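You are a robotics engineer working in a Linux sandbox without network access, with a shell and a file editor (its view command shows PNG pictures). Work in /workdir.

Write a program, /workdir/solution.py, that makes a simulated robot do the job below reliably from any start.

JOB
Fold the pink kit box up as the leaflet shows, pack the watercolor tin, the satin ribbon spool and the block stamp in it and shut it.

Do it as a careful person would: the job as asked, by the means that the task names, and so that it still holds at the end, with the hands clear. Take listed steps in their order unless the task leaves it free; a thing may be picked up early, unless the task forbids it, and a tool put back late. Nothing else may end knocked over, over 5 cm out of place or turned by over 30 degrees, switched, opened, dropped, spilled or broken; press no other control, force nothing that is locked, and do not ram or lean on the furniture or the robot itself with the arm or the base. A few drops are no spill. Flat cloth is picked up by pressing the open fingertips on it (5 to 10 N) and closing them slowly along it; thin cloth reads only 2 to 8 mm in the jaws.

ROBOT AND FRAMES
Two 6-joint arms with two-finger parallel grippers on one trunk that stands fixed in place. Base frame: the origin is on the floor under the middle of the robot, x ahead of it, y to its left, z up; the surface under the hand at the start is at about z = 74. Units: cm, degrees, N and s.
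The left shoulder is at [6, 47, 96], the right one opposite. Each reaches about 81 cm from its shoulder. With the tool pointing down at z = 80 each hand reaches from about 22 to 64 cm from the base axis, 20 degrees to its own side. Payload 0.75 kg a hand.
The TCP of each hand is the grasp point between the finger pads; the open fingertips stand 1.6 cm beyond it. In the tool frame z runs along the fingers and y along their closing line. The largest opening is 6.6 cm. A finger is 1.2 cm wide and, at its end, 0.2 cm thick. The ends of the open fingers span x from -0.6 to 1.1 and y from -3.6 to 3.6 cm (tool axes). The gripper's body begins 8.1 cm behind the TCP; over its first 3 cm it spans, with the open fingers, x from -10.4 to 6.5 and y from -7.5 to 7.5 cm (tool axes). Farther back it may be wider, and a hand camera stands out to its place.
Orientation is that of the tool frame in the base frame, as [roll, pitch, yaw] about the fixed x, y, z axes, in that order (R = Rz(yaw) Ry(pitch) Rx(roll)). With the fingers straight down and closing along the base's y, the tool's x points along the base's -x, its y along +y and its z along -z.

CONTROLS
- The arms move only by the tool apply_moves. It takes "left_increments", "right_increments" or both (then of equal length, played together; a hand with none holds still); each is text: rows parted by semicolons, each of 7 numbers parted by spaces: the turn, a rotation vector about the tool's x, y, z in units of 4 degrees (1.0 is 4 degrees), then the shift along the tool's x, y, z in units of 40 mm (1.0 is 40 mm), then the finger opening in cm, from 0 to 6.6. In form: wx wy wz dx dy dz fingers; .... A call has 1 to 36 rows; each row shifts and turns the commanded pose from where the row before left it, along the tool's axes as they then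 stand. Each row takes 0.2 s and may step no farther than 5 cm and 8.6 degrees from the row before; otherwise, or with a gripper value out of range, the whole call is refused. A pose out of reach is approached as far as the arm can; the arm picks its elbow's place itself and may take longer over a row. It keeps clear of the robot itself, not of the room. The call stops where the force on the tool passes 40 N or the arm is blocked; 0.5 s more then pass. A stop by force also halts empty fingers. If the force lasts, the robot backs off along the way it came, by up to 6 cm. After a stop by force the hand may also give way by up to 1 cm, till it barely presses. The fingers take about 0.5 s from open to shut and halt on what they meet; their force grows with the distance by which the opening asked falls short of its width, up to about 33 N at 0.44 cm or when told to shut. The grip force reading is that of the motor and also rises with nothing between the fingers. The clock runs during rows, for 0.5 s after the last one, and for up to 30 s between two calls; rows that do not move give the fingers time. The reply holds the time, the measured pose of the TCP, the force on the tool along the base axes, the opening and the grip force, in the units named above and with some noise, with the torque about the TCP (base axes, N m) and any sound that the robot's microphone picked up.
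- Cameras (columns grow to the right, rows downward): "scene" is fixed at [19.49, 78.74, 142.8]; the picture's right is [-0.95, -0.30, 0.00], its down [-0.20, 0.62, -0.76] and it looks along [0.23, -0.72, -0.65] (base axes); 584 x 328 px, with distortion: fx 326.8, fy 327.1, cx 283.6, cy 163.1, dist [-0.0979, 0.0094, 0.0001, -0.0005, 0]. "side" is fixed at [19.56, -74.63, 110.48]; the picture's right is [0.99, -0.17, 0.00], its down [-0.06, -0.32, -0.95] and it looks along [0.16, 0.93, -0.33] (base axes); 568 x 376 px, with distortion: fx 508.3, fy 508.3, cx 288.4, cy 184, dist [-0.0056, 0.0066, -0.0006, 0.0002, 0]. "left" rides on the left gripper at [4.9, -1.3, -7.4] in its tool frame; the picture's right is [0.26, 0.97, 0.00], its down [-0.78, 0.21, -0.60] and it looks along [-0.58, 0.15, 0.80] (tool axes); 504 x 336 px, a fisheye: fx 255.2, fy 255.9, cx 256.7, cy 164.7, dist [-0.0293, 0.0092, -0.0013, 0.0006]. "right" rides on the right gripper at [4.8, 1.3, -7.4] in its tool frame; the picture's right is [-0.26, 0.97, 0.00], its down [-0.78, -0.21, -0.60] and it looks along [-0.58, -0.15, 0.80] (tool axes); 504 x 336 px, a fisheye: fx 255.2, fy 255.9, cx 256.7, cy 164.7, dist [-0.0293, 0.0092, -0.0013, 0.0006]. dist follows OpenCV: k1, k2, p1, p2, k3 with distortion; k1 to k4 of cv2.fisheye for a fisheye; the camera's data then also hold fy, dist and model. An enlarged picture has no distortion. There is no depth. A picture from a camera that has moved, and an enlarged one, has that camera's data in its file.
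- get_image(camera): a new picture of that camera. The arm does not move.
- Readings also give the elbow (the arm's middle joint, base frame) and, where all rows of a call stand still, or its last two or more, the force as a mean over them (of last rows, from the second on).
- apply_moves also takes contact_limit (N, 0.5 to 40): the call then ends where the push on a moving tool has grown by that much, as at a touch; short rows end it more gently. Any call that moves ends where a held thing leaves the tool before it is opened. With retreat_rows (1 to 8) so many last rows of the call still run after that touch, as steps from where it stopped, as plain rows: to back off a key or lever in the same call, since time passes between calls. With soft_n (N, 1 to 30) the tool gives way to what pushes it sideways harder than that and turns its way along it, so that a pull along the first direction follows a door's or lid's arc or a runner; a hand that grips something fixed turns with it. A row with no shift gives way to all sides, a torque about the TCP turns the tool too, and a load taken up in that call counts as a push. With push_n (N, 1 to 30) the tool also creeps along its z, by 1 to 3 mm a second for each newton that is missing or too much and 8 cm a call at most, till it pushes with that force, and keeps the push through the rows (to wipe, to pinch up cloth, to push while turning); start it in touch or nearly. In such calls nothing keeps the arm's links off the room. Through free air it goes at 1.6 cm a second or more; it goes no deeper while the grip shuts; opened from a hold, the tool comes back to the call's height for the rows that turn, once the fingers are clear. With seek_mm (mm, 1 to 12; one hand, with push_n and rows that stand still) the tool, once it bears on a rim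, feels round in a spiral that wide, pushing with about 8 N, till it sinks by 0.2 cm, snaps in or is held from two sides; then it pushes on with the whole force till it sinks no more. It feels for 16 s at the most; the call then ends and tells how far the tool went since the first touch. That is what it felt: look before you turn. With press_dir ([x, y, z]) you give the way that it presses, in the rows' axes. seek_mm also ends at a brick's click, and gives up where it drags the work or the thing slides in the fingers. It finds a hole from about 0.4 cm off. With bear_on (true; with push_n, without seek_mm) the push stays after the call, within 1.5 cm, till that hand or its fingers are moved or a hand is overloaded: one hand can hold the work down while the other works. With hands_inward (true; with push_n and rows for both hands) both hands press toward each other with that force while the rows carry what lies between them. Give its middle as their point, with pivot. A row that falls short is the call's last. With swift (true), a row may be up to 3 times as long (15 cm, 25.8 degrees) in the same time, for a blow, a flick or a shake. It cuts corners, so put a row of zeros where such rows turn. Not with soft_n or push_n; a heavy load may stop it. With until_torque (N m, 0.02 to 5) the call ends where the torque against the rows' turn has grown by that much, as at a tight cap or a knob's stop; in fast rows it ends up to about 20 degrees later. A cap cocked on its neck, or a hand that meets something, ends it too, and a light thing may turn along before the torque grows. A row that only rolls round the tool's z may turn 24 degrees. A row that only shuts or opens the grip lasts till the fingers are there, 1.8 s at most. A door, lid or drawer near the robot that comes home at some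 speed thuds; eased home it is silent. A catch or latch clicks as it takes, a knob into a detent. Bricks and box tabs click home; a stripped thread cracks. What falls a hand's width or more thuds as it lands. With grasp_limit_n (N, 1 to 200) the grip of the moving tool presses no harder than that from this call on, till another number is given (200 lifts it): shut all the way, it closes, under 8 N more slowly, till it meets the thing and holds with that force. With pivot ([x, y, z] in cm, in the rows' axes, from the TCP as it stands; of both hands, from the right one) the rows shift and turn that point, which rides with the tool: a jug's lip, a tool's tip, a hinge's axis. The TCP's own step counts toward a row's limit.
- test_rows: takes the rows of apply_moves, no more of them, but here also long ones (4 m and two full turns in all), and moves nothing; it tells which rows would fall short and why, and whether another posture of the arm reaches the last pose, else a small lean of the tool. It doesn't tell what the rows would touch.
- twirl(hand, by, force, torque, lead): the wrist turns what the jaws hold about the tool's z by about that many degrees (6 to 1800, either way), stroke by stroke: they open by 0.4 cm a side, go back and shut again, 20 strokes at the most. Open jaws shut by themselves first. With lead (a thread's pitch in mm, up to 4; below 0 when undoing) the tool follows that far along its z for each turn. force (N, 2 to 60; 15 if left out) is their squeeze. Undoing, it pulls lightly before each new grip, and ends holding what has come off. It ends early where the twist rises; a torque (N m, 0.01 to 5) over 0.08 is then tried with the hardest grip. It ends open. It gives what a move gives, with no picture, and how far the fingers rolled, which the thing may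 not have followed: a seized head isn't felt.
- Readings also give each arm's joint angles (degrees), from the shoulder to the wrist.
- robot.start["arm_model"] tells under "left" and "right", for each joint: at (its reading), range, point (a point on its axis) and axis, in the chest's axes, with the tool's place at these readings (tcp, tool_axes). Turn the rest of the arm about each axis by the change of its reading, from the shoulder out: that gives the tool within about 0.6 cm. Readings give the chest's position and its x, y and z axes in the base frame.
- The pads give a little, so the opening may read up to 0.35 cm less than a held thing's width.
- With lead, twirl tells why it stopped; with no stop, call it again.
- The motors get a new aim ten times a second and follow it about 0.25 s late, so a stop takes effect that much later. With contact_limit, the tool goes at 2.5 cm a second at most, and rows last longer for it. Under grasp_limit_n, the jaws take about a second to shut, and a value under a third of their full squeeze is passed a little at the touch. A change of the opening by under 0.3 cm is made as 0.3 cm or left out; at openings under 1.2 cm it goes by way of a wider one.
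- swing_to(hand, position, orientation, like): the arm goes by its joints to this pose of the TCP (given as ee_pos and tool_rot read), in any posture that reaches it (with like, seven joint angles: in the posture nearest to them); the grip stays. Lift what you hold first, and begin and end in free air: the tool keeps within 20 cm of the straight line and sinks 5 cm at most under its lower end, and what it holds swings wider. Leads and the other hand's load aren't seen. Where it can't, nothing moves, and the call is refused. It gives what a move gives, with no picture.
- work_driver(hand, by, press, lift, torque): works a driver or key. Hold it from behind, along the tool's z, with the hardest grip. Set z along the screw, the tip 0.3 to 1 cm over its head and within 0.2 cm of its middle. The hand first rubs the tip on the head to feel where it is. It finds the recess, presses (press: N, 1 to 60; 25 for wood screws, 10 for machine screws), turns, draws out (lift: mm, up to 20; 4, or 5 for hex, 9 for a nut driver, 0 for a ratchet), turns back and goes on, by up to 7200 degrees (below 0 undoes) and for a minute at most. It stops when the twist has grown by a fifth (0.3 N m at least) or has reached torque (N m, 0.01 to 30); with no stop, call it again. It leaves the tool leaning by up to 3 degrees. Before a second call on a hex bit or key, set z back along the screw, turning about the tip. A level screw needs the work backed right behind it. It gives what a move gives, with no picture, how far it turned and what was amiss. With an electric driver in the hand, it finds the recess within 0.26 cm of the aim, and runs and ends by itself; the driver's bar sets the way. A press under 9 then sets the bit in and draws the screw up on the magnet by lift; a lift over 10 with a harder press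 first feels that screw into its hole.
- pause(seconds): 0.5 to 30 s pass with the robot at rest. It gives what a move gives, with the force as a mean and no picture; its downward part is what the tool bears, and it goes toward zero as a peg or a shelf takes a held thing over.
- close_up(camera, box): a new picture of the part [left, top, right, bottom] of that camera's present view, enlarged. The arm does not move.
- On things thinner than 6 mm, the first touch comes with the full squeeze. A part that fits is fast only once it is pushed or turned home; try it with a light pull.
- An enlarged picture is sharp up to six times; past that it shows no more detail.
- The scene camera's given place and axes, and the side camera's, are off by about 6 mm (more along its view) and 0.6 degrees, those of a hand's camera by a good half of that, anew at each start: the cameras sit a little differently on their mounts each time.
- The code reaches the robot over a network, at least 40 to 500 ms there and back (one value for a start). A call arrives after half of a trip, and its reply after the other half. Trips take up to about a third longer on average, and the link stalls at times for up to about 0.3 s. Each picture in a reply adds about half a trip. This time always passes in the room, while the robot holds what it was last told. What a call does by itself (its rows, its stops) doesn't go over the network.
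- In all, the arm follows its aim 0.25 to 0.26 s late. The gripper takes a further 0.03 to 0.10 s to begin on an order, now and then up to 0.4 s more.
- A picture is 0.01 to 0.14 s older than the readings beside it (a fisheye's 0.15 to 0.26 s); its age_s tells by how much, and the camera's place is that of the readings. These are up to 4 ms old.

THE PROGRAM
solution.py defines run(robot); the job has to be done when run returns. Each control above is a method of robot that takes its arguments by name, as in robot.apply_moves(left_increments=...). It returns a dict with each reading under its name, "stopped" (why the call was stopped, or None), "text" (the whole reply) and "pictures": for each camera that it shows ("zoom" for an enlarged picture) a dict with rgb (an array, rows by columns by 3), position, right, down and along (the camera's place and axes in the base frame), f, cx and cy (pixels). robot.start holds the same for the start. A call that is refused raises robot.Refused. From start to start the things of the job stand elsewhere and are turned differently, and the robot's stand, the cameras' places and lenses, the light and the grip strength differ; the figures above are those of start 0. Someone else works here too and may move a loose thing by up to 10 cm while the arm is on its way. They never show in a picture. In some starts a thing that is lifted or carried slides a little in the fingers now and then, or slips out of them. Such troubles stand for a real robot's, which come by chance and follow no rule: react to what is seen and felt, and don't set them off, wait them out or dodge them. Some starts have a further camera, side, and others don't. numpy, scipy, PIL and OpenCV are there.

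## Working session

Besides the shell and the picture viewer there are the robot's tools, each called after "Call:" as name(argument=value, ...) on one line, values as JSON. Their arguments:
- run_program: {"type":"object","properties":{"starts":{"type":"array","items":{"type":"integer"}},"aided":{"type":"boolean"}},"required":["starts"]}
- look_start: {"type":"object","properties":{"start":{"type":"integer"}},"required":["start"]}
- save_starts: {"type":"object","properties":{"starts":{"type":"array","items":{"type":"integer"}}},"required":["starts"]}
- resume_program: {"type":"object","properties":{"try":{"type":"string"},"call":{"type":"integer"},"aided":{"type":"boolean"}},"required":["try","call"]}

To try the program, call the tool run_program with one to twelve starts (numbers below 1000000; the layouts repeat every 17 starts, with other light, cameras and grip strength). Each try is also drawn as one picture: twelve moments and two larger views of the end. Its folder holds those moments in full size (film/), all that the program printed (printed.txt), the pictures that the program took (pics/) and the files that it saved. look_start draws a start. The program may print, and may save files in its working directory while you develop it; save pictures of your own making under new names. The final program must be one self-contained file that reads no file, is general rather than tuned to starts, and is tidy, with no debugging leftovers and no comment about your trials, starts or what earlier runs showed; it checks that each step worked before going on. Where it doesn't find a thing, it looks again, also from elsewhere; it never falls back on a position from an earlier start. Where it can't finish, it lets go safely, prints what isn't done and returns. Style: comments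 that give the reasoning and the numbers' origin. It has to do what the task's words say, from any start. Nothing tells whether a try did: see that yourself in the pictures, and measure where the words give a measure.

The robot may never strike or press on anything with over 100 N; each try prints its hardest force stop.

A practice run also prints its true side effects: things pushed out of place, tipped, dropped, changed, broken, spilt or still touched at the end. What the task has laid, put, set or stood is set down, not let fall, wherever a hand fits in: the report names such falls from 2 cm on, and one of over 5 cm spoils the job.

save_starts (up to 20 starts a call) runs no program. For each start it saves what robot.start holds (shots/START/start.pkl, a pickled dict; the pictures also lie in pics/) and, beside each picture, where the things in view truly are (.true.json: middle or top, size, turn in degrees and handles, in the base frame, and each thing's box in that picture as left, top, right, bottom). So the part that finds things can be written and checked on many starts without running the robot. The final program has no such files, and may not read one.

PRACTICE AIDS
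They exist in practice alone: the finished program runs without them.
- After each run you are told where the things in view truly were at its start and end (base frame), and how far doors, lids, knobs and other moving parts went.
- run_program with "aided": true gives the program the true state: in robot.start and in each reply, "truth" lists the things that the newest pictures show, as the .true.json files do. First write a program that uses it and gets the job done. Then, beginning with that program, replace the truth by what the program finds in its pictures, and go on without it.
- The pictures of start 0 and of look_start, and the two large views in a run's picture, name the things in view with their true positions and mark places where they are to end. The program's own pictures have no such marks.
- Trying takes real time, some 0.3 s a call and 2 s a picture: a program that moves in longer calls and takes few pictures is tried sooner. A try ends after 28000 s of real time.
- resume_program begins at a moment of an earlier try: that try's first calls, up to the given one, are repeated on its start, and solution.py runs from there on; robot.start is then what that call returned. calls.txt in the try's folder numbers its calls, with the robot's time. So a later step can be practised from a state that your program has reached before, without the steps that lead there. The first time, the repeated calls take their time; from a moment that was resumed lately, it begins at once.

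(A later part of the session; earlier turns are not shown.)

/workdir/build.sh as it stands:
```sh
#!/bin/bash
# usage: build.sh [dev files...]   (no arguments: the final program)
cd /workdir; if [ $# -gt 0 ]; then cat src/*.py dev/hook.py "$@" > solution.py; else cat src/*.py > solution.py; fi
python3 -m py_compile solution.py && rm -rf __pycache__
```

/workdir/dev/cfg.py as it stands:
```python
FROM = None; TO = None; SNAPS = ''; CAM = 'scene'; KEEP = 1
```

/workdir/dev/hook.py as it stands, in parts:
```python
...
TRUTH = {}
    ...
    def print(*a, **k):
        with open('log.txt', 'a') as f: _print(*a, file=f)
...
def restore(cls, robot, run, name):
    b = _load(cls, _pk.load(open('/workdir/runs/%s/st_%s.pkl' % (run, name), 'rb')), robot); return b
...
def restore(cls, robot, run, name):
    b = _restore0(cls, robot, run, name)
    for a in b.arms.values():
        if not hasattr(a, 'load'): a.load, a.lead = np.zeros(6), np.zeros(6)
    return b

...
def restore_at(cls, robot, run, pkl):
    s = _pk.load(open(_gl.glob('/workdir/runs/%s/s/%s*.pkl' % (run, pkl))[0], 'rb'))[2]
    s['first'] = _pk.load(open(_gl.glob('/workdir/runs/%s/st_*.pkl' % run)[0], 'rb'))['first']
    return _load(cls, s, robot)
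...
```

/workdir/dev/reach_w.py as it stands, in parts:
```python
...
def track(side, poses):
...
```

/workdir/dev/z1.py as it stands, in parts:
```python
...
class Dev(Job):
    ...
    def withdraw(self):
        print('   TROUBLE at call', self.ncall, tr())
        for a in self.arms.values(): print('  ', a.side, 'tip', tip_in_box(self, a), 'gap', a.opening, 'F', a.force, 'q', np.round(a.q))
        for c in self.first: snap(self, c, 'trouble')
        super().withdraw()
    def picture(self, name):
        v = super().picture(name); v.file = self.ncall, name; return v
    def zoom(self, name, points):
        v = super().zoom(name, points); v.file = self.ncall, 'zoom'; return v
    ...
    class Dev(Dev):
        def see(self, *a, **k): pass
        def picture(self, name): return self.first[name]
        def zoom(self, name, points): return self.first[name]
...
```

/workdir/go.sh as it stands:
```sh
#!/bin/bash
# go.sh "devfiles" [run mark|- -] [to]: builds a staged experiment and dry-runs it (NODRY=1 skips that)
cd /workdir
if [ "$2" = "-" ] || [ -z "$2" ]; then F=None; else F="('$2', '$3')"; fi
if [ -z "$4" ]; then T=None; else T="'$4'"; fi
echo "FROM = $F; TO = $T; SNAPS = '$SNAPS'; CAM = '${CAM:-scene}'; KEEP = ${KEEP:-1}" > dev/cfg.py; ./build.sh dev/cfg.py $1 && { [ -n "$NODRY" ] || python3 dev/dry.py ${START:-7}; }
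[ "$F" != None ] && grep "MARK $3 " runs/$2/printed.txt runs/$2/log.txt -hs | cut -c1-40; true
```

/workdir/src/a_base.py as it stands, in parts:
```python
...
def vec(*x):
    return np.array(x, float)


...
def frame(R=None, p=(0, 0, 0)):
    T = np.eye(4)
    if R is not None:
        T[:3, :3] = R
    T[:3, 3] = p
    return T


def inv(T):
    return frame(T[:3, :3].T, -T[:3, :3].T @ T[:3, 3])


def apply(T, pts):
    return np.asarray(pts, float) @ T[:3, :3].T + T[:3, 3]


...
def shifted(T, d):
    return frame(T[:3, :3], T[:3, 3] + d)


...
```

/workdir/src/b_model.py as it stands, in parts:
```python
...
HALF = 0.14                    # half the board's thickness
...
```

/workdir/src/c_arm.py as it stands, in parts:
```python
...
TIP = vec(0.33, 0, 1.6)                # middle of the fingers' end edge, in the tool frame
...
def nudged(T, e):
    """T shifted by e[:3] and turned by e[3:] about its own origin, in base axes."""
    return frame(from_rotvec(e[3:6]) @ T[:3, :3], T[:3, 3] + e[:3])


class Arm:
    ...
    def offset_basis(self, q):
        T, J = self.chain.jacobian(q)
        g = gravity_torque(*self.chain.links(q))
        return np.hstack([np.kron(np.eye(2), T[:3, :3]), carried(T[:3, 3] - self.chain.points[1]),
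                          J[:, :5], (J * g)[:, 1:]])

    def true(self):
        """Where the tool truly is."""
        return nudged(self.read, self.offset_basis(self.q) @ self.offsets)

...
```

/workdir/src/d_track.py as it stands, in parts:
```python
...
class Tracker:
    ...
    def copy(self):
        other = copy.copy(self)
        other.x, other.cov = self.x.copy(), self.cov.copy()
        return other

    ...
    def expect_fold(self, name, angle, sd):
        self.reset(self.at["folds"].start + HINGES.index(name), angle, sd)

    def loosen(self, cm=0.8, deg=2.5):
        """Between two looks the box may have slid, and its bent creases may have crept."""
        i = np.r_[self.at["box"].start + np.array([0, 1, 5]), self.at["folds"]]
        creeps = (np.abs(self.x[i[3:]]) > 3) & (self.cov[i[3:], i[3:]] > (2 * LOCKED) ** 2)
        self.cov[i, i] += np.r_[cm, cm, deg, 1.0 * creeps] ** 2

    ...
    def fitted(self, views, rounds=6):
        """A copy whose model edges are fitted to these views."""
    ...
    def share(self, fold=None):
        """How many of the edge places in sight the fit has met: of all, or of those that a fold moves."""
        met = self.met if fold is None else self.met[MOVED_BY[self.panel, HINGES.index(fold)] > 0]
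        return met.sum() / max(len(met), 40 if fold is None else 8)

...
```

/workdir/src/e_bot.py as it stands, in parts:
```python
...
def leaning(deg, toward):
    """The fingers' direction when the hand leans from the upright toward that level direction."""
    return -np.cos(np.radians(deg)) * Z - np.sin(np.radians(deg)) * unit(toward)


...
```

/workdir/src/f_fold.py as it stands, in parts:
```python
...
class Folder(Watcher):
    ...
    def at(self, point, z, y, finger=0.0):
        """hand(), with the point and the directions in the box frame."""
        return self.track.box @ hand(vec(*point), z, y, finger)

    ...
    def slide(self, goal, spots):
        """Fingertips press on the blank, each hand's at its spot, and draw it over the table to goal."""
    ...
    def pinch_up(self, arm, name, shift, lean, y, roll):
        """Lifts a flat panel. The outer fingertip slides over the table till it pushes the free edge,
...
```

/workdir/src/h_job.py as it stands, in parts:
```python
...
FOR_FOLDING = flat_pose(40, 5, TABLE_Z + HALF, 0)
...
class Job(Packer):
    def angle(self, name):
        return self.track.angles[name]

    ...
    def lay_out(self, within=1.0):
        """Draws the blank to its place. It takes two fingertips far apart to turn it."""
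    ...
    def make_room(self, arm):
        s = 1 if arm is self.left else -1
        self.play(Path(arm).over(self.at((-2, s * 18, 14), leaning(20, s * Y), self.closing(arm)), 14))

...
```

```bash
cd /workdir && cat src/d_track.py; grep -h "pinch side" runs/07[14]_start*/log.txt | cut -c1-130
```

```text
# ---------------------------------------------------------------- finding the box in pictures

TABLE_Z = 74.0
LOCKED = 0.01       # how well the angle of a fold is known that the tabs hold fast
PINK = 0.085        # a tint halfway between the table's and the box's


def sample(image, px):
    return map_coordinates(image, [px[..., 1], px[..., 0]], order=int(image.dtype != bool), mode="nearest")


def peak(values, offsets):
    """For each row the offset and height of its highest inner value, refined by a parabola."""
    k, i = values[:, 1:-1].argmax(1) + 1, np.arange(len(values))
    a, b, c = values[i, k - 1], values[i, k], values[i, k + 1]
    fine = np.clip(0.5 * (a - c) / np.minimum(a - 2 * b + c, -1e-6), -1, 1)
    return offsets[k] + fine * (offsets[1] - offsets[0]), b


def image_normals(project, pts, along, outward):
    px = project(pts)
    t, o = project(pts + 0.03 * along) - px, project(pts + 0.03 * outward) - px
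    n = np.stack([t[:, 1], -t[:, 0]], 1)
    n /= np.maximum(np.linalg.norm(n, axis=1, keepdims=True), 1e-9)
    return px, n * np.where((n * o).sum(1) < 0, -1, 1)[:, None]


def seat_camera(arm, pic):
    """The camera's error on its mount, from the outline of the open fingers; None if unclear."""
    pts, along, out = [], [], []
    for s in (-1, 1):
        # The fingers' outline as this camera sees it: outer edge, end edge, inner edge (tool frame).
        for a, b, o, n in (((0.87, 3.71, 1.3), (1.33, 4.62, -0.9), Z, 10), ((0.62, 3.307, 1.6), (0.04, 3.307, 1.6), Z, 6),
                           ((-0.29, 3.35, 1.2), (-1.58, 3.7, -2.4), -Y, 12)):
            a, b = vec(*a) * (1, s, 1), vec(*b) * (1, s, 1)
            pts += list(np.linspace(a, b, n))
            along += [unit(b - a)] * n
            out += [o * (1, s, 1)] * n
    pts, along, out = map(np.array, (pts, along, out))
    grey = cv2.GaussianBlur(pic.rgb.astype(np.float32).mean(2), (0, 0), 0.7)
    seat = inv(arm.read) @ pic.pose
    x = np.zeros(6)
    for reach in (30, 25, 15, 8, 4, 3):
        px, n = image_normals(lambda p: pic.project(p, nudged(seat, x)), pts, along, out)
        s = np.arange(-reach - 1, reach + 1.01, 0.5)
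        prof = sample(grey, px[:, None] + n[:, None] * s[:, None])
        d, step = peak(prof[:, 4:] - prof[:, :-4], s[2:-2])
        ok, c = step > 15, max(reach / 2, 1.5)

        def residuals(x):
            e = (((pic.project(pts, nudged(seat, x)) - px) * n).sum(1) - d)[ok] / 0.5
            return np.r_[np.sign(e) * c * np.sqrt(np.log1p((e / c) ** 2)), x / vec(.35, .35, .35, .3, .3, .3)]
        x = least_squares(residuals, x).x
    good = np.sum(np.abs(residuals(x)[:-6]) < 1)
    return nudged(seat, x) @ inv(seat) if good > 0.75 * len(pts) else None


def ancestors(name):
    return [] if name == "floor" else ancestors(PANELS[name].parent) + [name]


MOVED_BY = np.array([[h in ancestors(n) for h in HINGES] for n in PANELS], float)


class View(Picture):
    """A picture with its camera's name, the arm's posture, and what is pink or robot in it."""

    def __init__(self, data, name, arm=None):
        super().__init__(data)
        self.name = name
        if arm:
            self.read, self.basis = arm.read, arm.offset_basis(arm.q)
        self.classify()

    def classify(self):
        rgb = cv2.GaussianBlur(self.rgb.astype(np.float32), (0, 0), 0.7)
        bright = rgb.max(2)
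        level = np.percentile(bright, 85)
        # Magenta against green: near 0 for wood, grey and black, and linear in a blur's mix.
        self.pink = (rgb[..., 0] + rgb[..., 2]) / 2 - rgb[..., 1]
        smooth = cv2.GaussianBlur(rgb, (0, 0), 1.5)
        dark = (bright < 0.3 * level) | ((bright < 0.6 * level) & (np.ptp(smooth, axis=2) < 0.25 * bright))
        self.robot = cv2.dilate(cv2.morphologyEx(dark.astype(np.uint8), cv2.MORPH_OPEN, np.ones((7, 7))), np.ones((5, 5))) > 0
        self.wood = (smooth[..., 1] - smooth[..., 2] > 0.13 * bright) & ~self.robot
        tint = self.pink / (bright + 20)
        self.tint = tint - (np.median(tint[self.wood]) if self.wood.mean() > 0.02 else -0.03)     # the table's is 0

    def plan(self, image, pose, T, lo, hi, step):
        """An image of this view laid on the xy plane of frame T (rows: y), and where that is in sight."""
        gx, gy = np.meshgrid(np.arange(lo[0], hi[0], step), np.arange(lo[1], hi[1], step))
        px = self.project(apply(T, np.stack([gx, gy, 0 * gx], -1)), pose).astype(np.float32)
        return cv2.remap(image, px[..., 0], px[..., 1], cv2.INTER_LINEAR), self.inside(px, 1)


class Edges:
    """The places in a view where, by the model, pink ends: at a cut edge or at a fold's skyline."""

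    def __init__(self, view, pose, box, angles):
        self.view, self.pose, self.box, self.frames = view, pose, box, panel_frames(angles)
        panel, face = EDGE_PANEL, EDGE_FACE
        R = np.array([(box @ self.frames[n])[:3, :3] for n in PANELS])[panel]
        out, normal = np.einsum("nij,nj->ni", R, EDGE_NORMAL), R[:, :, 2]
        W = apply(box, place(self.frames, panel, EDGE_POINT))
        sight = W - pose[:3, 3]
        distance = np.linalg.norm(sight, axis=1)
        sight /= distance[:, None]
        across = np.cross(np.cross(out, normal), sight)
        across /= np.maximum(np.linalg.norm(across, axis=1, keepdims=True), 1e-6)
        # The bare edge of the board isn't pink: where it shows, both its sides are ends of pink.
        bare = (face != 0) & ((out * sight).sum(1) < 0)
        way = np.where(bare[:, None], -face[:, None] * normal, out)
        across *= np.sign((across * way).sum(1))[:, None]
        W += HALF * np.where((face == 0)[:, None], across, face[:, None] * normal)
        px = view.project(W, pose)
        moves = np.stack([view.project(W + 0.02 * a, pose) - px for a in np.eye(3)], 1) / 0.02
        t = np.einsum("nij,ni->nj", moves, np.cross(out, normal))
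        n = np.c_[t[:, 1], -t[:, 0]] / np.maximum(np.linalg.norm(t, axis=1, keepdims=True), 1e-9)
        n *= np.sign(np.einsum("nij,ni,nj->n", moves, across, n))[:, None]
        g = np.einsum("nij,nj->ni", moves, n)       # pixels across the edge for a cm
        width = 2 * HALF * np.abs((g * normal).sum(1)) * bare
        ok = view.inside(px, 4) & ((face * (normal * sight).sum(1) <= 0) | (width > 2))
        i = np.flatnonzero(ok)
        scale = np.linalg.norm(g[i], axis=1)

        def depth(d):
            rays = view.rays(px[i] + n[i] * d[:, None], inv(box) @ pose)
            return first_panel(self.frames, apply(inv(box), pose[:3, 3]), rays)
        inner = depth(-np.maximum(2.5, np.where(face[i] == 0, 0.3, 0.08) * scale))
        outer = depth(np.maximum(2.5, 0.1 * scale))
        ok[i] = np.isfinite(inner) & (inner > distance[i] - 1) & (
            np.isinf(outer) | ((width[i] > 2.5) & (outer > distance[i] - 1)))
        ok &= ~view.robot[tuple(np.clip(px[:, ::-1], 0, (view.h - 1, view.w - 1)).astype(int).T)]
        self.panel, self.W, self.px, self.n, self.g = panel[ok], W[ok], px[ok], n[ok], g[ok]
        self.sd = np.hypot(0.4, 0.03 * np.linalg.norm(self.g, axis=1))

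    def find(self, reach):
        """For each place the offset (pixels) of the best end of pink within reach, and if there is one."""
        most = np.ceil(reach.max(initial=3)) + 3
        s = np.arange(-most, most + 0.01, 0.5)
        q = self.px[:, None] + self.n[:, None] * s[:, None]
        pink, tint, free = (sample(im, q) for im in (self.view.pink, self.view.tint, ~self.view.robot))
        end = (tint[:, :-8] > PINK) & (tint[:, 8:] < 0.7 * tint[:, :-8]) & free[:, 4:-4]
        off = s[4:-4] / reach[:, None]
        drop = pink[:, 2:-6] - pink[:, 6:-2]
        i = np.arange(len(drop))
        k = (drop * end * (np.abs(off) <= 1) * (1 - 0.6 * off ** 2))[:, 1:-1].argmax(1) + 1
        near = np.clip(k[:, None] + np.arange(-2, 3), 0, drop.shape[1] - 1)
        d, height = peak(drop[i[:, None], near], np.arange(-1, 1.1, 0.5))
        return s[4:-4][k] + d, end[i, k] & (np.abs(off[i, k]) <= 1) & (height > 4)

    def match(self, cov):
        """Offsets of the edges found, with their weights and their change with camera, box and folds."""
        def turned(point):
            return np.radians(np.cross(self.W - point, self.g))
        hinges = [(self.box @ self.frames[h], PANELS[h]) for h in HINGES]
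        folds = np.array([turned(apply(T, p.hinge)) @ (T[:3, :3] @ p.axis) for T, p in hinges]).T
        J = np.hstack([-self.g, -turned(self.pose[:3, 3]), self.g, turned(self.box[:3, 3]), folds * MOVED_BY[self.panel]])
        d, found = self.find(np.clip(2.5 * np.sqrt(np.einsum("ij,jk,ik->i", J, cov, J)) + 3 * self.sd + 1, 0, 45))
        self.met = found & (np.abs(d) < 3 * self.sd)
        return J[found], d[found], self.sd[found] ** -2


def box_frame(b):
    return frame(from_rotvec((b[3], b[4], 0)) @ rot(Z, b[5]), b[:3])


class Tracker:
    """One Kalman filter over the arms' offsets, the fixed cameras' errors, the box and its folds."""

    def __init__(self, arms):
        self.arms = arms
        parts = [("left", Arm.OFFSET_SD), ("right", Arm.OFFSET_SD), ("scene", [0.7] * 3 + [0.5] * 3),
                 ("side", [0.7] * 3 + [0.5] * 3), ("box", [2, 2, 0.03, 0.02, 0.02, 4]), ("folds", [0.1] * len(HINGES))]
        self.at, n = {}, 0
        for name, sd in parts:
            self.at[name] = slice(n, n + len(sd))
            n += len(sd)
        self.x = np.zeros(n)
        self.x[self.at["box"].start + 2] = TABLE_Z + HALF
        self.cov = np.diag(np.concatenate([sd for _, sd in parts]) ** 2)
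        self.panel, self.met = np.zeros(0, int), np.zeros(0, bool)      # the last fit's edge places

    def copy(self):
        other = copy.copy(self)
        other.x, other.cov = self.x.copy(), self.cov.copy()
        return other

    @property
    def box(self):
        return box_frame(self.x[self.at["box"]])

    @property
    def angles(self):
        return dict(zip(HINGES, self.x[self.at["folds"]]))

    def reset(self, i, value, sd):
        self.cov[i, :] = self.cov[:, i] = 0
        self.x[i], self.cov[i, i] = value, sd ** 2

    def expect_fold(self, name, angle, sd):
        self.reset(self.at["folds"].start + HINGES.index(name), angle, sd)

    def loosen(self, cm=0.8, deg=2.5):
        """Between two looks the box may have slid, and its bent creases may have crept."""
        i = np.r_[self.at["box"].start + np.array([0, 1, 5]), self.at["folds"]]
        creeps = (np.abs(self.x[i[3:]]) > 3) & (self.cov[i[3:], i[3:]] > (2 * LOCKED) ** 2)
        self.cov[i, i] += np.r_[cm, cm, deg, 1.0 * creeps] ** 2

    def corners(self):
        frames = panel_frames(self.angles)
        return np.vstack([apply(self.box @ frames[n], np.c_[p.outline, 0 * p.outline[:, 0]]) for n, p in PANELS.items()])

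    def camera(self, view):
        """A view's true pose, how it changes with the state, and what no model explains (sd)."""
        H, at = np.zeros((6, len(self.x))), self.at[view.name]
        if view.name in self.arms:
            tool = nudged(view.read, view.basis @ self.x[at])
            pose = tool @ self.arms[view.name].mount @ inv(view.read) @ view.pose
            H[:, at] = carried(pose[:3, 3] - tool[:3, 3]) @ view.basis
            return pose, H, [0.05] * 3 + [0.12] * 3
        H[:, at] = np.eye(6)
        return nudged(view.pose, self.x[at]), H, [0.01] * 6

    def place_box(self, pose, cm, deg):
        i = self.at["box"].start
        for k, value, sd in ((0, pose[0, 3], cm), (1, pose[1, 3], cm), (5, yaw_of(pose), deg)):
            self.reset(i + k, value, sd)

    def fitted(self, views, rounds=6):
        """A copy whose model edges are fitted to these views."""
        poses, H, sd = zip(*[self.camera(view) for view in views])
        rest, n = np.eye(len(self.x))[self.at["box"].start:], 6 * len(views)
        H = np.vstack([*H, rest])
        S = H @ self.cov @ H.T + np.diag(np.concatenate([*sd, np.zeros(len(rest))]) ** 2)
        z0 = np.r_[np.zeros(n), rest @ self.x]
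        z, Si, C = z0.copy(), np.linalg.inv(S), S
        picks = [np.eye(len(z))[np.r_[i:i + 6, n:len(z)]] for i in range(0, n, 6)]      # each view's unknowns
        for k in range(rounds):
            wide = S * 0.25 ** k        # the search narrows as the fit settles
            box, angles = box_frame(z[n:n + 6]), dict(zip(HINGES, z[n + 6:]))
            edges = [Edges(view, nudged(pose, P[:6] @ z), box, angles) for view, pose, P in zip(views, poses, picks)]
            J, d, w = zip(*[e.match(P @ (wide + 0.1 * C) @ P.T) for e, P in zip(edges, picks)])
            J, d, w = np.vstack([j @ P for j, P in zip(J, picks)]), np.concatenate(d), np.concatenate(w)
            scale, step = 1 + 0.15 * ((J @ wide) * J).sum(1) * w, np.zeros(len(z))
            for _ in range(4):
                # Cauchy weights; neighbours share their errors, so each counts as a quarter.
                rw = w / (1 + (d - J @ step) ** 2 * w / (2 * scale)) * 0.25
                C = np.linalg.inv(Si + (J.T * rw) @ J)
                step = C @ ((J.T * rw) @ d - Si @ (z - z0))
            z += step
        new, K = self.copy(), self.cov @ H.T @ Si
        new.x += K @ (z - z0)
        new.cov -= K @ (S - C) @ K.T
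        new.panel, new.met = np.concatenate([e.panel for e in edges]), np.concatenate([e.met for e in edges])
        return new

    def share(self, fold=None):
        """How many of the edge places in sight the fit has met: of all, or of those that a fold moves."""
        met = self.met if fold is None else self.met[MOVED_BY[self.panel, HINGES.index(fold)] > 0]
        return met.sum() / max(len(met), 40 if fold is None else 8)

    def score(self):
        return self.met.sum() - 0.7 * (~self.met).sum()

    def search(self, view, near=None):
        """Where on the table the box's outline covers most pink and has least around it: pose, score."""
        pose, step, lo = self.camera(view)[0], 0.5, vec(-15, -55)
        plane = frame(p=(0, 0, TABLE_Z + 2 * HALF))
        tint = np.clip(view.tint / PINK - 1, -1, 1) * ~view.robot
        tint, seen = view.plan(tint.astype(np.float32), pose, plane, lo, (105, 95), step)
        tint, best = tint * seen, (None, 0)
        frames = panel_frames(self.angles)
        at = self.box[:3, 3] if near else vec(42, 15, TABLE_Z)
        for yaw in yaw_of(self.box) + np.arange(-near, near + 1, 2) if near else np.arange(-180, 180, 4):
            shape = np.zeros((160, 160), np.uint8)
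            for n, p in PANELS.items():
                rays = apply(flat_pose(*at, yaw) @ frames[n], np.c_[p.outline, 0 * p.outline[:, 0]]) - pose[:3, 3]
                cast = pose[:3, 3] + rays * (plane[2, 3] - pose[2, 3]) / np.minimum(rays[:, 2:], -1)
                cv2.fillPoly(shape, [np.round(((cast - at)[:, :2] / step + 80) * 8).astype(np.int32)], 1, shift=3)
            template = 2.0 * shape - cv2.dilate(shape, np.ones((13, 13)))
            fit = cv2.matchTemplate(tint, template.astype(np.float32), cv2.TM_CCORR) / np.abs(template).sum()
            _, score, _, corner = cv2.minMaxLoc(fit)
            if score > best[1]:
                best = flat_pose(*lo + (vec(*corner) + 80) * step, TABLE_Z + HALF, yaw), score
        return best
   . pinch sideR 5.22 box [39.1, 6.4, 74.1] -3.0 tilt 0 sideR=10.6
   . pinch sideR 6.0 box [38.6, 6.4, 74.1] -2.0 tilt 0 sideR=49.7
   . pinch sideL 5.25 box [39.1, 6.3, 74.1] -2.0 tilt 0 
   . pinch sideL 6.33 box [40.2, 6.1, 74.1] -1.0 tilt 0 sideL=41.1
   . pinch sideR 5.98 box [39.4, 4.9, 74.1] 0.0 tilt 0 sideR=39.1
   . pinch sideL 6.01 box [39.8, 4.9, 74.1] 0.0 tilt 0 sideL=40.7
   . pinch sideR 6.14 box [39.8, 6.4, 74.1] 0.0 tilt 0 sideR=39.6
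   . pinch sideL 5.28 box [39.7, 6.4, 74.1] 0.0 tilt 0 
   . pinch sideL 6.34 box [40.5, 6.3, 74.1] 1.0 tilt 0 sideL=41.5
   . pinch sideR 5.44 box [40.2, 5.0, 74.1] 3.0 tilt 0 sideR=14.9
   . pinch sideL 6.27 box [40.8, 5.0, 74.1] 3.0 tilt 0 sideL=41.5
   . pinch sideR 5.4 box [40.8, 5.3, 74.1] -2.0 tilt 0 sideR=9.1
   . pinch sideR 5.94 box [40.4, 5.3, 74.1] -2.0 tilt 0 sideR=46.0
   . pinch sideL 5.99 box [40.8, 5.4, 74.1] -2.0 tilt 0 sideL=39.9
   . pinch sideR 6.11 box [39.3, 5.4, 74.1] 1.0 tilt 0 sideR=40.0
   . pinch sideL 6.32 box [39.7, 5.4, 74.1] 1.0 tilt 0 sideL=41.6
   . pinch sideR 5.44 box [38.4, 4.9, 74.1] 1.0 tilt 0 
   . pinch sideR 5.44 box [38.2, 4.8, 74.1] 1.0 tilt 0 sideR=8.8
   . pinch sideR 5.92 box [38.5, 5.1, 74.1] 1.0 tilt 0 sideR=48.4
   . pinch sideL 6.26 box [38.9, 5.0, 74.1] 2.0 tilt 0 sideL=40.7
   . pinch sideR 5.23 box [40.3, 5.1, 74.1] 2.0 tilt 0 sideR=8.6
   . pinch sideR 5.9 box [39.7, 5.0, 74.1] 2.0 tilt 0 sideR=48.1
   . pinch sideL 6.34 box [40.0, 5.0, 74.1] 2.0 tilt 0 sideL=41.8
   . pinch sideR 5.47 box [39.5, 5.6, 74.1] -2.0 tilt 0 
   . pinch sideR 5.22 box [38.3, 5.9, 74.1] -1.0 tilt 0 
   . pinch sideR 5.22 box [38.9, 5.8, 74.1] 1.0 tilt 0 
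   . pinch sideR 5.33 box [37.9, 6.0, 74.1] 2.0 tilt 0 
   . pinch sideR 5.35 box [38.7, 5.5, 74.1] 1.0 tilt 0 
   . pinch sideR 5.4 box [38.0, 5.8, 74.1] 2.0 tilt 0 
   . pinch sideR 5.41 box [40.1, 6.5, 74.1] 0.0 tilt 0 sideR=3.8
   . pinch sideR 6.24 box [39.3, 6.6, 74.1] 0.0 tilt 0 sideR=45.0
   . pinch sideL 6.34 box [40.0, 6.6, 74.1] 1.0 tilt 0 sideL=41.6
   . pinch sideR 5.38 box [39.9, 5.3, 74.1] 4.0 tilt 0 sideR=13.2
   . pinch sideL 6.3 box [40.3, 5.4, 74.1] 4.0 tilt 0 sideL=41.8
   . pinch sideR 5.54 box [40.4, 5.5, 74.1] 0.0 tilt 0 sideR=12.2
   . pinch sideL 6.27 box [40.8, 5.5, 74.1] 0.0 tilt 0 sideL=41.1
   . pinch sideR 5.41 box [38.6, 5.0, 74.1] 1.0 tilt 0 sideR=13.6
   . pinch sideL 6.29 box [39.1, 5.0, 74.1] 1.0 tilt 0 sideL=41.1
```

```bash
cd /workdir
cat > dev/z2.py <<'E'
import inspect
_play = Dev.play
def measure(b, arm, label):
    pts = apply(b.track.box, [[u, v, z] for u in (-17, 17) for v in (-10, 14) for z in (0, 7)])
    views = [b.zoom('scene', pts), b.zoom('side', pts), b.picture(arm.side)]
    t = b.track.copy(); t.loosen(); i = t.at[arm.side].start
    for k, sd in enumerate((0.5, 0.5, 0.5, 2, 2, 2)): t.cov[i + k, i + k] += sd ** 2
    for n in ('sideL', 'sideR'): t.expect_fold(n, TRUTH[n]['now'], 1) if n in TRUTH else 0
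    t = t.fitted(views, 8)
    T = inv(t.box) @ nudged(arm.read, arm.offset_basis(arm.q) @ t.x[t.at[arm.side]]); B = inv(t.box) @ arm.true()
    W = inv(t.box) @ arm.wish
    def tips(T): return np.array([apply(T, TIP + s * arm.opening / 2 * Y)[[0, 2]] for s in (-1, 1)]).ravel()
    tilt = lambda T: np.degrees(np.arcsin(T[2, 1]))
    print('  %-5s fit %.2f seen' % (label, t.share()), tips(T), 'tilt %.1f' % tilt(T), '| read', tips(B), '%.1f' % tilt(B), '| wish %.1f' % tilt(W), 'gap', arm.opening, 'F', arm.force, TRUTH['pink kit box']['centre'][:2], TRUTH['sideR']['now'])
def play(self, *paths, **k):
    f = inspect.stack()[1]
    if f.function == 'pinch_up' and f.frame.f_locals['name'].startswith('side') and 'grasp_limit_n' in k and k['grasp_limit_n'] < 100:
        p = paths[0]; rows = p.rows
        for a, c in ((0, 6), (6, 8), (8, 10), (10, 99)):
            p.rows = rows[a:c] + [rows[min(c, len(rows)) - 1]]; r = _play(self, p, **k); measure(self, p.arm, 'r%d' % a)
        return r
    r = _play(self, *paths, **k)
    if f.function == 'pinch_up' and f.frame.f_locals['name'].startswith('side') and k.get('free') is False: measure(self, paths[0].arm, 'L%d' % f.lineno)
    return r
Dev.play = play
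def run(robot):
    b = restore(Dev, robot, *FROM)
    print(b.left.offsets[17:])
    b.slide(shifted(FOR_FOLDING, -0.5 * X), {b.left: vec(0, 21, HALF), b.right: vec(0, -17.5, HALF)}); b.see(b.left, b.right)
    b.make_room(b.right)
    b.pinch_up(b.left, "sideR", 5.5, leaning(12, Y), X, 40); b.see(b.left)
    b.pinch_up(b.left, "sideL", 4, leaning(8, Y), X, 40)
E
NODRY=1 ./go.sh "dev/z1.py dev/z2.py" 074_start1 make_ready
```

```text
MARK make_ready call 122 t=171.8 box [39
```

Call:
resume_program(try="074_start1", call=122, aided=true)

```text
start 1: the program ran to its end; ended at 262 s after 105 calls; force stops 0; side effects: none; picture: runs/075_start1/film.png
truly, at the start (base frame, cm): pink kit box middle [37.3, 11.4, 74.1], turned -25.0 degrees; watercolor tin middle [34.4, -20.7, 74.8], turned 73.0 degrees; pink kit box inside top [37.4, 11.6, 74.3], turned -25.0 degrees; satin ribbon spool middle [57.6, -26.6, 74.8], turned 1.0 degrees; block stamp middle [44.9, -19.6, 74.8], turned 173.0 degrees; pink kit box inner wall middle [29.9, -4.7, 74.1], turned to -0.0 degrees (shut 90.0, open 0.0); pink kit box right front ear middle [43.7, -2.8, 74.1], turned to -0.0 degrees (shut 90.0, open 0.0); pink kit box wall top middle [31.3, -1.6, 74.1], turned to -0.0 degrees (shut 90.0, open 0.0); pink kit box front wall middle [32.8, 1.6, 74.1], turned to -0.0 degrees (shut 90.0, open 0.0); pink kit box left side middle [26.6, 16.4, 74.1], turned to -0.0 degrees (shut 90.0, open 0.0); pink kit box left front ear middle [22.3, 7.0, 74.1], turned to -0.0 degrees (shut 90.0, open 0.0); pink kit box back wall middle [41.8, 21.3, 74.1], turned to -0.0 degrees (shut 90.0, open 0.0); pink kit box right side middle [48.0, 6.5, 74.1], turned to -0.0 degrees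 (shut 90.0, open 0.0); pink kit box left back ear middle [30.9, 25.7, 74.1], turned to 0.0 degrees (shut 90.0, open 0.0); pink kit box right back ear middle [52.3, 15.8, 74.1], turned to 0.0 degrees (shut 90.0, open 0.0); pink kit box lid middle [46.1, 30.6, 74.1], turned to -0.0 degrees (shut 90.0, open 0.0)
truly, at the end (base frame, cm): pink kit box middle [39.4, 5.3, 74.2], turned -2.0 degrees; watercolor tin middle [46.8, -28.1, 74.8], turned 0.0 degrees; pink kit box inside top [39.4, 5.5, 74.3], turned -2.0 degrees; satin ribbon spool middle [57.6, -26.6, 74.8], turned 1.0 degrees; block stamp middle [46.9, -36.1, 74.8], turned 180.0 degrees; pink kit box left side middle [27.6, 5.8, 74.2], turned to 0.0 degrees (shut 90.0, open 0.0); pink kit box left back ear middle [28.0, 16.1, 74.2], turned to 0.4 degrees (shut 90.0, open 0.0); pink kit box back wall middle [39.8, 16.2, 74.1], turned to -0.0 degrees (shut 90.0, open 0.0); pink kit box inner wall middle [38.7, -12.4, 74.2], turned to 0.1 degrees (shut 90.0, open 0.0); pink kit box wall top middle [38.8, -9.0, 74.2], turned to -0.1 degrees (shut 90.0, open 0.0); pink kit box left front ear middle [27.2, -4.5, 74.2], turned to 0.0 degrees (shut 90.0, open 0.0); pink kit box front wall middle [38.9, -5.5, 74.2], turned to 0.0 degrees (shut 90.0, open 0.0); pink kit box left lid wing middle [29.6, 27.2, 74.2], turned to 0.1 degrees (shut 90.0, open 0.0); pink kit box right front ear middle [50.7, -5.4, 74.8], turned to 0.0 degrees (shut 90.0, open 0.0); pink kit box lid middle [40.2, 26.5, 74.1], turned to 0.0 degrees (shut 90.0, open 0.0); pink kit box right side middle [51.1, 4.9, 74.8], turned to 11.7 degrees (shut 90.0, open 0.0)
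truly, parts that move: pink kit box inner wall turns from 90 (shut) to 0 (open) degrees: -0 at the start, -0 to 0.1 on the way, 0.1 at the end; pink kit box right front ear turns from 90 (shut) to 0 (open) degrees: -0 at the start, -0 to -0 on the way, 0 at the end; pink kit box wall top turns from 90 (shut) to 0 (open) degrees: -0 at the start, -0.1 to -0 on the way, -0.1 at the end; pink kit box front wall turns from 90 (shut) to 0 (open) degrees: -0 at the start, -0 to -0 on the way, 0 at the end; pink kit box left side turns from 90 (shut) to 0 (open) degrees: -0 at the start, -0.1 to -0 on the way, 0 at the end; pink kit box left front ear turns from 90 (shut) to 0 (open) degrees: -0 at the start, -0 to -0 on the way, 0 at the end; pink kit box back wall turns from 90 (shut) to 0 (open) degrees: -0 at the start, -0 to -0 on the way, -0 at the end; pink kit box right side turns from 90 (shut) to 0 (open) degrees: -0 at the start, -0 to 20.3 on the way, 11.7 at the end
```

```bash
cd /workdir; cat runs/$(ls runs | tail -1)/log.txt | cut -c1-220
```

```text
[ 0.03  0.03 -0.26  0.04 -0.01]
  L1297 fit 0.90 seen [ 8.35  0.67 14.91  0.02] tilt -5.7 | read [ 8.4   0.52 14.97 -0.12] -5.6 | wish -6.0 gap 6.6 F [ 19.3 -11.1  -3.1] [39.6, 5.6] -0.0
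  L1304 fit 0.89 seen [ 8.35  0.67 14.91  0.  ] tilt -5.8 | read [ 8.39  0.52 14.96 -0.12] -5.5 | wish -6.0 gap 6.6 F [ 18.8 -11.3  -2.8] [39.3, 5.6] -0.0
  L1309 fit 0.89 seen [ 8.29  0.29 14.88  0.07] tilt -1.9 | read [ 8.39  0.14 14.99 -0.07] -1.8 | wish -2.3 gap 6.6 F [-7.3  6.7 22.3] [39.2, 5.6] 0.1
  r0    fit 0.88 seen [ 8.34  0.24 14.88 -0.01] tilt -2.2 | read [ 8.39  0.13 14.94 -0.07] -1.8 | wish -2.3 gap 6.55 F [-2.1  2.6 18.5] [39.2, 5.6] 0.2
  r6    fit 0.89 seen [ 8.32  0.27 14.79  1.13] tilt 7.6 | read [ 8.34  0.18 14.81  1.07] 7.8 | wish 7.7 gap 6.53 F [10.4 -6.7 13.9] [39.2, 5.6] 10.4
  r8    fit 0.90 seen [ 8.26  0.28 14.45  2.18] tilt 17.0 | read [ 8.31  0.23 14.49  2.14] 17.2 | wish 17.7 gap 6.47 F [ 7.8 -4.8 16. ] [39.2, 5.6] 20.3
  r10   fit 0.90 seen [ 8.73  0.26 13.07  3.63] tilt 37.9 | read [ 8.69  0.21 13.03  3.59] 37.9 | wish 37.7 gap 5.5 F [ 2.  -0.2 12.6] [39.1, 5.7] 11.8
   . pinch sideR 5.5 box [39.1, 5.7, 74.1] -2.0 tilt 0 sideR=11.8
  L1297 fit 0.91 seen [-15.37  -0.22  -8.81   0.41] tilt 5.5 | read [-15.42  -0.26  -8.85   0.38] 5.6 | wish 6.0 gap 6.6 F [-8.1  8.7  4.7] [38.6, 5.5] 11.7
  L1304 fit 0.92 seen [-15.37  -0.23  -8.8    0.39] tilt 5.4 | read [-15.42  -0.27  -8.85   0.36] 5.5 | wish 6.0 gap 6.6 F [-2.5 -1.  -3.7] [38.6, 5.5] 11.7
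  L1304 fit 0.91 seen [-15.38  -0.19  -8.81   0.41] tilt 5.2 | read [-15.43  -0.25  -8.86   0.36] 5.3 | wish 6.0 gap 6.6 F [-1.2 -5.3 -8.5] [38.6, 5.5] 11.7
  L1304 fit 0.92 seen [-15.37  -0.18  -8.8    0.42] tilt 5.2 | read [-15.42  -0.23  -8.85   0.38] 5.3 | wish 6.0 gap 6.6 F [-1.4 -4.6 -8.7] [38.6, 5.5] 11.7
  L1304 fit 0.91 seen [-15.41  -0.14  -8.84   0.46] tilt 5.2 | read [-15.42  -0.2   -8.85   0.41] 5.3 | wish 6.0 gap 6.6 F [-3.  -2.3 -9.8] [38.6, 5.5] 11.7
  L1304 fit 0.91 seen [-14.87   0.07  -8.3    0.72] tilt 5.6 | read [-14.9    0.04  -8.33   0.7 ] 5.7 | wish 6.0 gap 6.6 F [ 0.6 -0.6 -6.7] [38.8, 5.5] 11.7
  L1304 fit 0.90 seen [-14.74   0.33  -8.17   0.98] tilt 5.6 | read [-14.77   0.3   -8.2    0.96] 5.8 | wish 6.0 gap 6.6 F [-2.4  4.4 -2. ] [38.8, 5.5] 11.7
  L1309 fit 0.91 seen [-14.67   0.19  -8.09   0.37] tilt 1.5 | read [-14.68   0.14  -8.1    0.33] 1.6 | wish 2.3 gap 6.58 F [ 2.9 -4.4 14.5] [38.8, 5.5] 11.7
  r0    fit 0.92 seen [-14.61   0.15  -9.21   0.23] tilt 0.8 | read [-14.63   0.12  -9.23   0.2 ] 0.9 | wish 2.3 gap 5.4 F [-5.3  5.9 17.9] [38.9, 5.6] 11.7
  r6    fit 0.91 seen [-14.47   0.96  -9.23   0.16] tilt -8.6 | read [-14.49   0.93  -9.25   0.12] -8.8 | wish -7.7 gap 5.3 F [-6.   6.7 14.3] [38.9, 5.5] 11.7
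  r8    fit 0.91 seen [-14.21   1.88  -9.18   0.18] tilt -18.7 | read [-14.25   1.84  -9.23   0.15] -18.6 | wish -17.7 gap 5.3 F [-5.7  5.1 10.3] [38.9, 5.5] 11.7
  r10   fit 0.90 seen [-13.29   3.39  -9.16   0.17] tilt -38.0 | read [-13.28   3.4   -9.15   0.16] -38.1 | wish -37.7 gap 5.25 F [-8.4  6.  10.3] [39.0, 5.5] 11.7
   . pinch sideL 5.25 box [39.0, 5.5, 74.1] -2.0 tilt 0 
```

```bash
cd /workdir && ls runs/074_start1/s | grep trouble | head -8; python3 - <<'E'
import re
s=open('dev/z2.py').read()
s=s[:s.index('def run(robot)')]+'''def run(robot):
    b = restore_at(Dev, robot, '074_start1', '197')
    Job.withdraw(b)
    b.lay_out(); b.make_room(b.right)
    for k in range(3):
        b.tries['sideR'] += 1
        b.pinch_up(b.left, "sideR", 5.5, leaning(12, Y), X, 40); b.see(b.left, sideR=(-7, 27))
        if b.angle('sideR') > 3: break
'''
s=s.replace("((0, 6), (6, 8), (8, 10), (10, 99))","((0, 6), (6, 99))")
open('dev/z2.py','w').write(s)
E
NODRY=1 ./go.sh "dev/z1.py dev/z2.py"
```

```text
144_trouble_scene.pkl
144_trouble_scene.png
145_trouble_right.pkl
145_trouble_right.png
146_trouble_left.pkl
146_trouble_left.png
147_trouble_side.pkl
147_trouble_side.png
```

Call:
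resume_program(try="074_start1", call=197, aided=true)

```text
start 1: the program ran to its end; ended at 392 s after 100 calls; force stops 0; side effects: none; picture: runs/076_start1/film.png
truly, at the start (base frame, cm): pink kit box middle [37.3, 11.4, 74.1], turned -25.0 degrees; watercolor tin middle [34.4, -20.7, 74.8], turned 73.0 degrees; pink kit box inside top [37.4, 11.6, 74.3], turned -25.0 degrees; satin ribbon spool middle [57.6, -26.6, 74.8], turned 1.0 degrees; block stamp middle [44.9, -19.6, 74.8], turned 173.0 degrees; pink kit box inner wall middle [29.9, -4.7, 74.1], turned to -0.0 degrees (shut 90.0, open 0.0); pink kit box right front ear middle [43.7, -2.8, 74.1], turned to -0.0 degrees (shut 90.0, open 0.0); pink kit box wall top middle [31.3, -1.6, 74.1], turned to -0.0 degrees (shut 90.0, open 0.0); pink kit box front wall middle [32.8, 1.6, 74.1], turned to -0.0 degrees (shut 90.0, open 0.0); pink kit box left side middle [26.6, 16.4, 74.1], turned to -0.0 degrees (shut 90.0, open 0.0); pink kit box left front ear middle [22.3, 7.0, 74.1], turned to -0.0 degrees (shut 90.0, open 0.0); pink kit box back wall middle [41.8, 21.3, 74.1], turned to -0.0 degrees (shut 90.0, open 0.0); pink kit box right side middle [48.0, 6.5, 74.1], turned to -0.0 degrees (shut 90.0, open 0.0); pink kit box left back ear middle [30.9, 25.7, 74.1], turned to 0.0 degrees (shut 90.0, open 0.0); pink kit box right back ear middle [52.3, 15.8, 74.1], turned to 0.0 degrees (shut 90.0, open 0.0); pink kit box lid middle [46.1, 30.6, 74.1], turned to -0.0 degrees (shut 90.0, open 0.0)
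truly, at the end (base frame, cm): pink kit box middle [36.5, 5.3, 74.2], turned 0.0 degrees; watercolor tin middle [46.8, -28.1, 74.8], turned 0.0 degrees; pink kit box inside top [36.5, 5.5, 74.3], turned 0.0 degrees; satin ribbon spool middle [57.6, -26.6, 74.8], turned 1.0 degrees; block stamp middle [46.9, -36.1, 74.8], turned 180.0 degrees; pink kit box right back ear middle [48.4, 15.5, 74.2], turned to 1.2 degrees (shut 90.0, open 0.0); pink kit box right side middle [48.3, 5.2, 74.2], turned to 0.0 degrees (shut 90.0, open 0.0); pink kit box back wall middle [36.6, 16.1, 74.2], turned to 0.0 degrees (shut 90.0, open 0.0); pink kit box inner wall middle [36.3, -12.3, 75.0], turned to 15.6 degrees (shut 90.0, open 0.0); pink kit box wall top middle [36.4, -9.0, 74.2], turned to 0.1 degrees (shut 90.0, open 0.0); pink kit box right front ear middle [48.2, -5.1, 74.2], turned to 0.1 degrees (shut 90.0, open 0.0); pink kit box front wall middle [36.4, -5.5, 74.2], turned to 0.0 degrees (shut 90.0, open 0.0); pink kit box right lid wing middle [47.2, 26.7, 74.2], turned to 0.0 degrees (shut 90.0, open 0.0); pink kit box lid middle [36.7, 26.4, 74.2], turned to -0.0 degrees (shut 90.0, open 0.0); pink kit box left front ear middle [24.6, -4.9, 74.2], turned to 0.1 degrees (shut 90.0, open 0.0); pink kit box left back ear middle [24.8, 15.7, 74.2], turned to 0.6 degrees (shut 90.0, open 0.0)
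truly, parts that move: pink kit box inner wall turns from 90 (shut) to 0 (open) degrees: -0 at the start, -0 to 39.2 on the way, 15.6 at the end; pink kit box right front ear turns from 90 (shut) to 0 (open) degrees: -0 at the start, -0 to 0.1 on the way, 0.1 at the end; pink kit box wall top turns from 90 (shut) to 0 (open) degrees: -0 at the start, -0.3 to 8.8 on the way, 0.1 at the end; pink kit box front wall turns from 90 (shut) to 0 (open) degrees: -0 at the start, -0.1 to -0 on the way, 0 at the end; pink kit box left side turns from 90 (shut) to 0 (open) degrees: -0 at the start, -0 to -0 on the way, 0 at the end; pink kit box left front ear turns from 90 (shut) to 0 (open) degrees: -0 at the start, -0 to 0.1 on the way, 0.1 at the end; pink kit box back wall turns from 90 (shut) to 0 (open) degrees: -0 at the start, -0 to 0.1 on the way, 0 at the end; pink kit box right side turns from 90 (shut) to 0 (open) degrees: -0 at the start, -0.1 to 0.1 on the way, 0 at the end
```

```bash
cd /workdir; cat runs/$(ls runs | tail -1)/log.txt | cut -c1-220
```

```text
   see[206] 0.93 [38.0, 5.9] -1.0 err [ 0.24 -0.25 -0.29] backearL=0.7 backearR=1.1? inner=15.6  
  L1297 fit 0.88 seen [ 7.95  1.01 14.49  0.32] tilt -6.0 | read [ 7.99  0.88 14.53  0.19] -6.0 | wish -6.0 gap 6.58 F [ 18.2 -11.8  -6.2] [39.7, 5.5] 0.0
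  L1309 fit 0.89 seen [ 7.81  0.3  14.28  0.13] tilt -1.6 | read [ 7.82  0.31 14.29  0.12] -1.7 | wish -2.3 gap 6.47 F [-0.2  0.7 25.9] [39.7, 5.5] -0.1
  r0    fit 0.90 seen [ 8.94  0.16 14.28  0.12] tilt -0.4 | read [ 8.91  0.22 14.26  0.17] -0.5 | wish -2.3 gap 5.35 F [11.2 -6.5 14.3] [39.6, 5.6] -0.1
  r6    fit 0.91 seen [ 8.82  0.19 13.16  3.41] tilt 36.6 | read [ 8.76  0.19 13.1   3.4 ] 36.4 | wish 37.7 gap 5.4 F [ 6.9 -1.1  6.1] [39.2, 5.6] 0.0
   . pinch sideR 5.4 box [39.2, 5.6, 74.2] 0.0 tilt 0 
  L1297 fit 0.91 seen [ 8.33  0.8  14.9   0.13] tilt -5.8 | read [ 8.39  0.68 14.95  0.02] -5.8 | wish -6.0 gap 6.6 F [ 17.6 -12.   -5.8] [38.0, 5.1] 0.0
  L1304 fit 0.91 seen [ 8.35  0.86 14.92  0.19] tilt -5.9 | read [ 8.38  0.74 14.95  0.08] -5.8 | wish -6.0 gap 6.6 F [ 17.9 -11.1  -5.2] [37.9, 5.1] 0.0
  L1309 fit 0.91 seen [ 8.28  0.29 14.87  0.02] tilt -2.3 | read [ 8.36  0.17 14.95 -0.09] -2.2 | wish -2.3 gap 6.6 F [-2.1  2.3 26.8] [37.7, 5.1] 0.0
  r0    fit 0.91 seen [ 8.28  0.3  14.83  0.05] tilt -2.2 | read [ 8.36  0.16 14.9  -0.09] -2.1 | wish -2.3 gap 6.55 F [ 1.8 -1.1 18.7] [37.7, 5.1] 0.1
  r6    fit 0.91 seen [ 8.27  0.28 12.66  3.54] tilt 36.5 | read [ 8.23  0.25 12.63  3.5 ] 36.4 | wish 37.7 gap 5.47 F [ 4.8 -4.8  8.4] [37.5, 5.2] 0.1
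   . pinch sideR 5.47 box [37.5, 5.2, 74.1] -1.0 tilt 0 
  L1297 fit 0.91 seen [ 8.35  0.7  14.9   0.03] tilt -5.9 | read [ 8.4   0.57 14.95 -0.09] -5.8 | wish -6.0 gap 6.58 F [ 16.4 -10.5  -6. ] [36.9, 5.2] 0.0
  L1309 fit 0.90 seen [ 8.3   0.31 14.88  0.08] tilt -2.0 | read [ 8.41  0.17 14.98 -0.05] -1.9 | wish -2.3 gap 6.58 F [-2.9  4.2 26. ] [36.9, 5.2] 0.0
  r0    fit 0.91 seen [ 8.31  0.3  14.83  0.06] tilt -2.2 | read [ 8.4   0.16 14.93 -0.07] -2.1 | wish -2.3 gap 6.53 F [-4.2  4.8 17.7] [36.9, 5.2] -0.0
  r6    fit 0.91 seen [ 8.34  0.31 12.6   3.43] tilt 36.2 | read [ 8.3   0.29 12.57  3.39] 36.0 | wish 37.7 gap 5.28 F [ 3.6 -2.9  6.3] [36.7, 5.3] 0.0
   . pinch sideR 5.28 box [36.7, 5.3, 74.1] 0.0 tilt 0 
```

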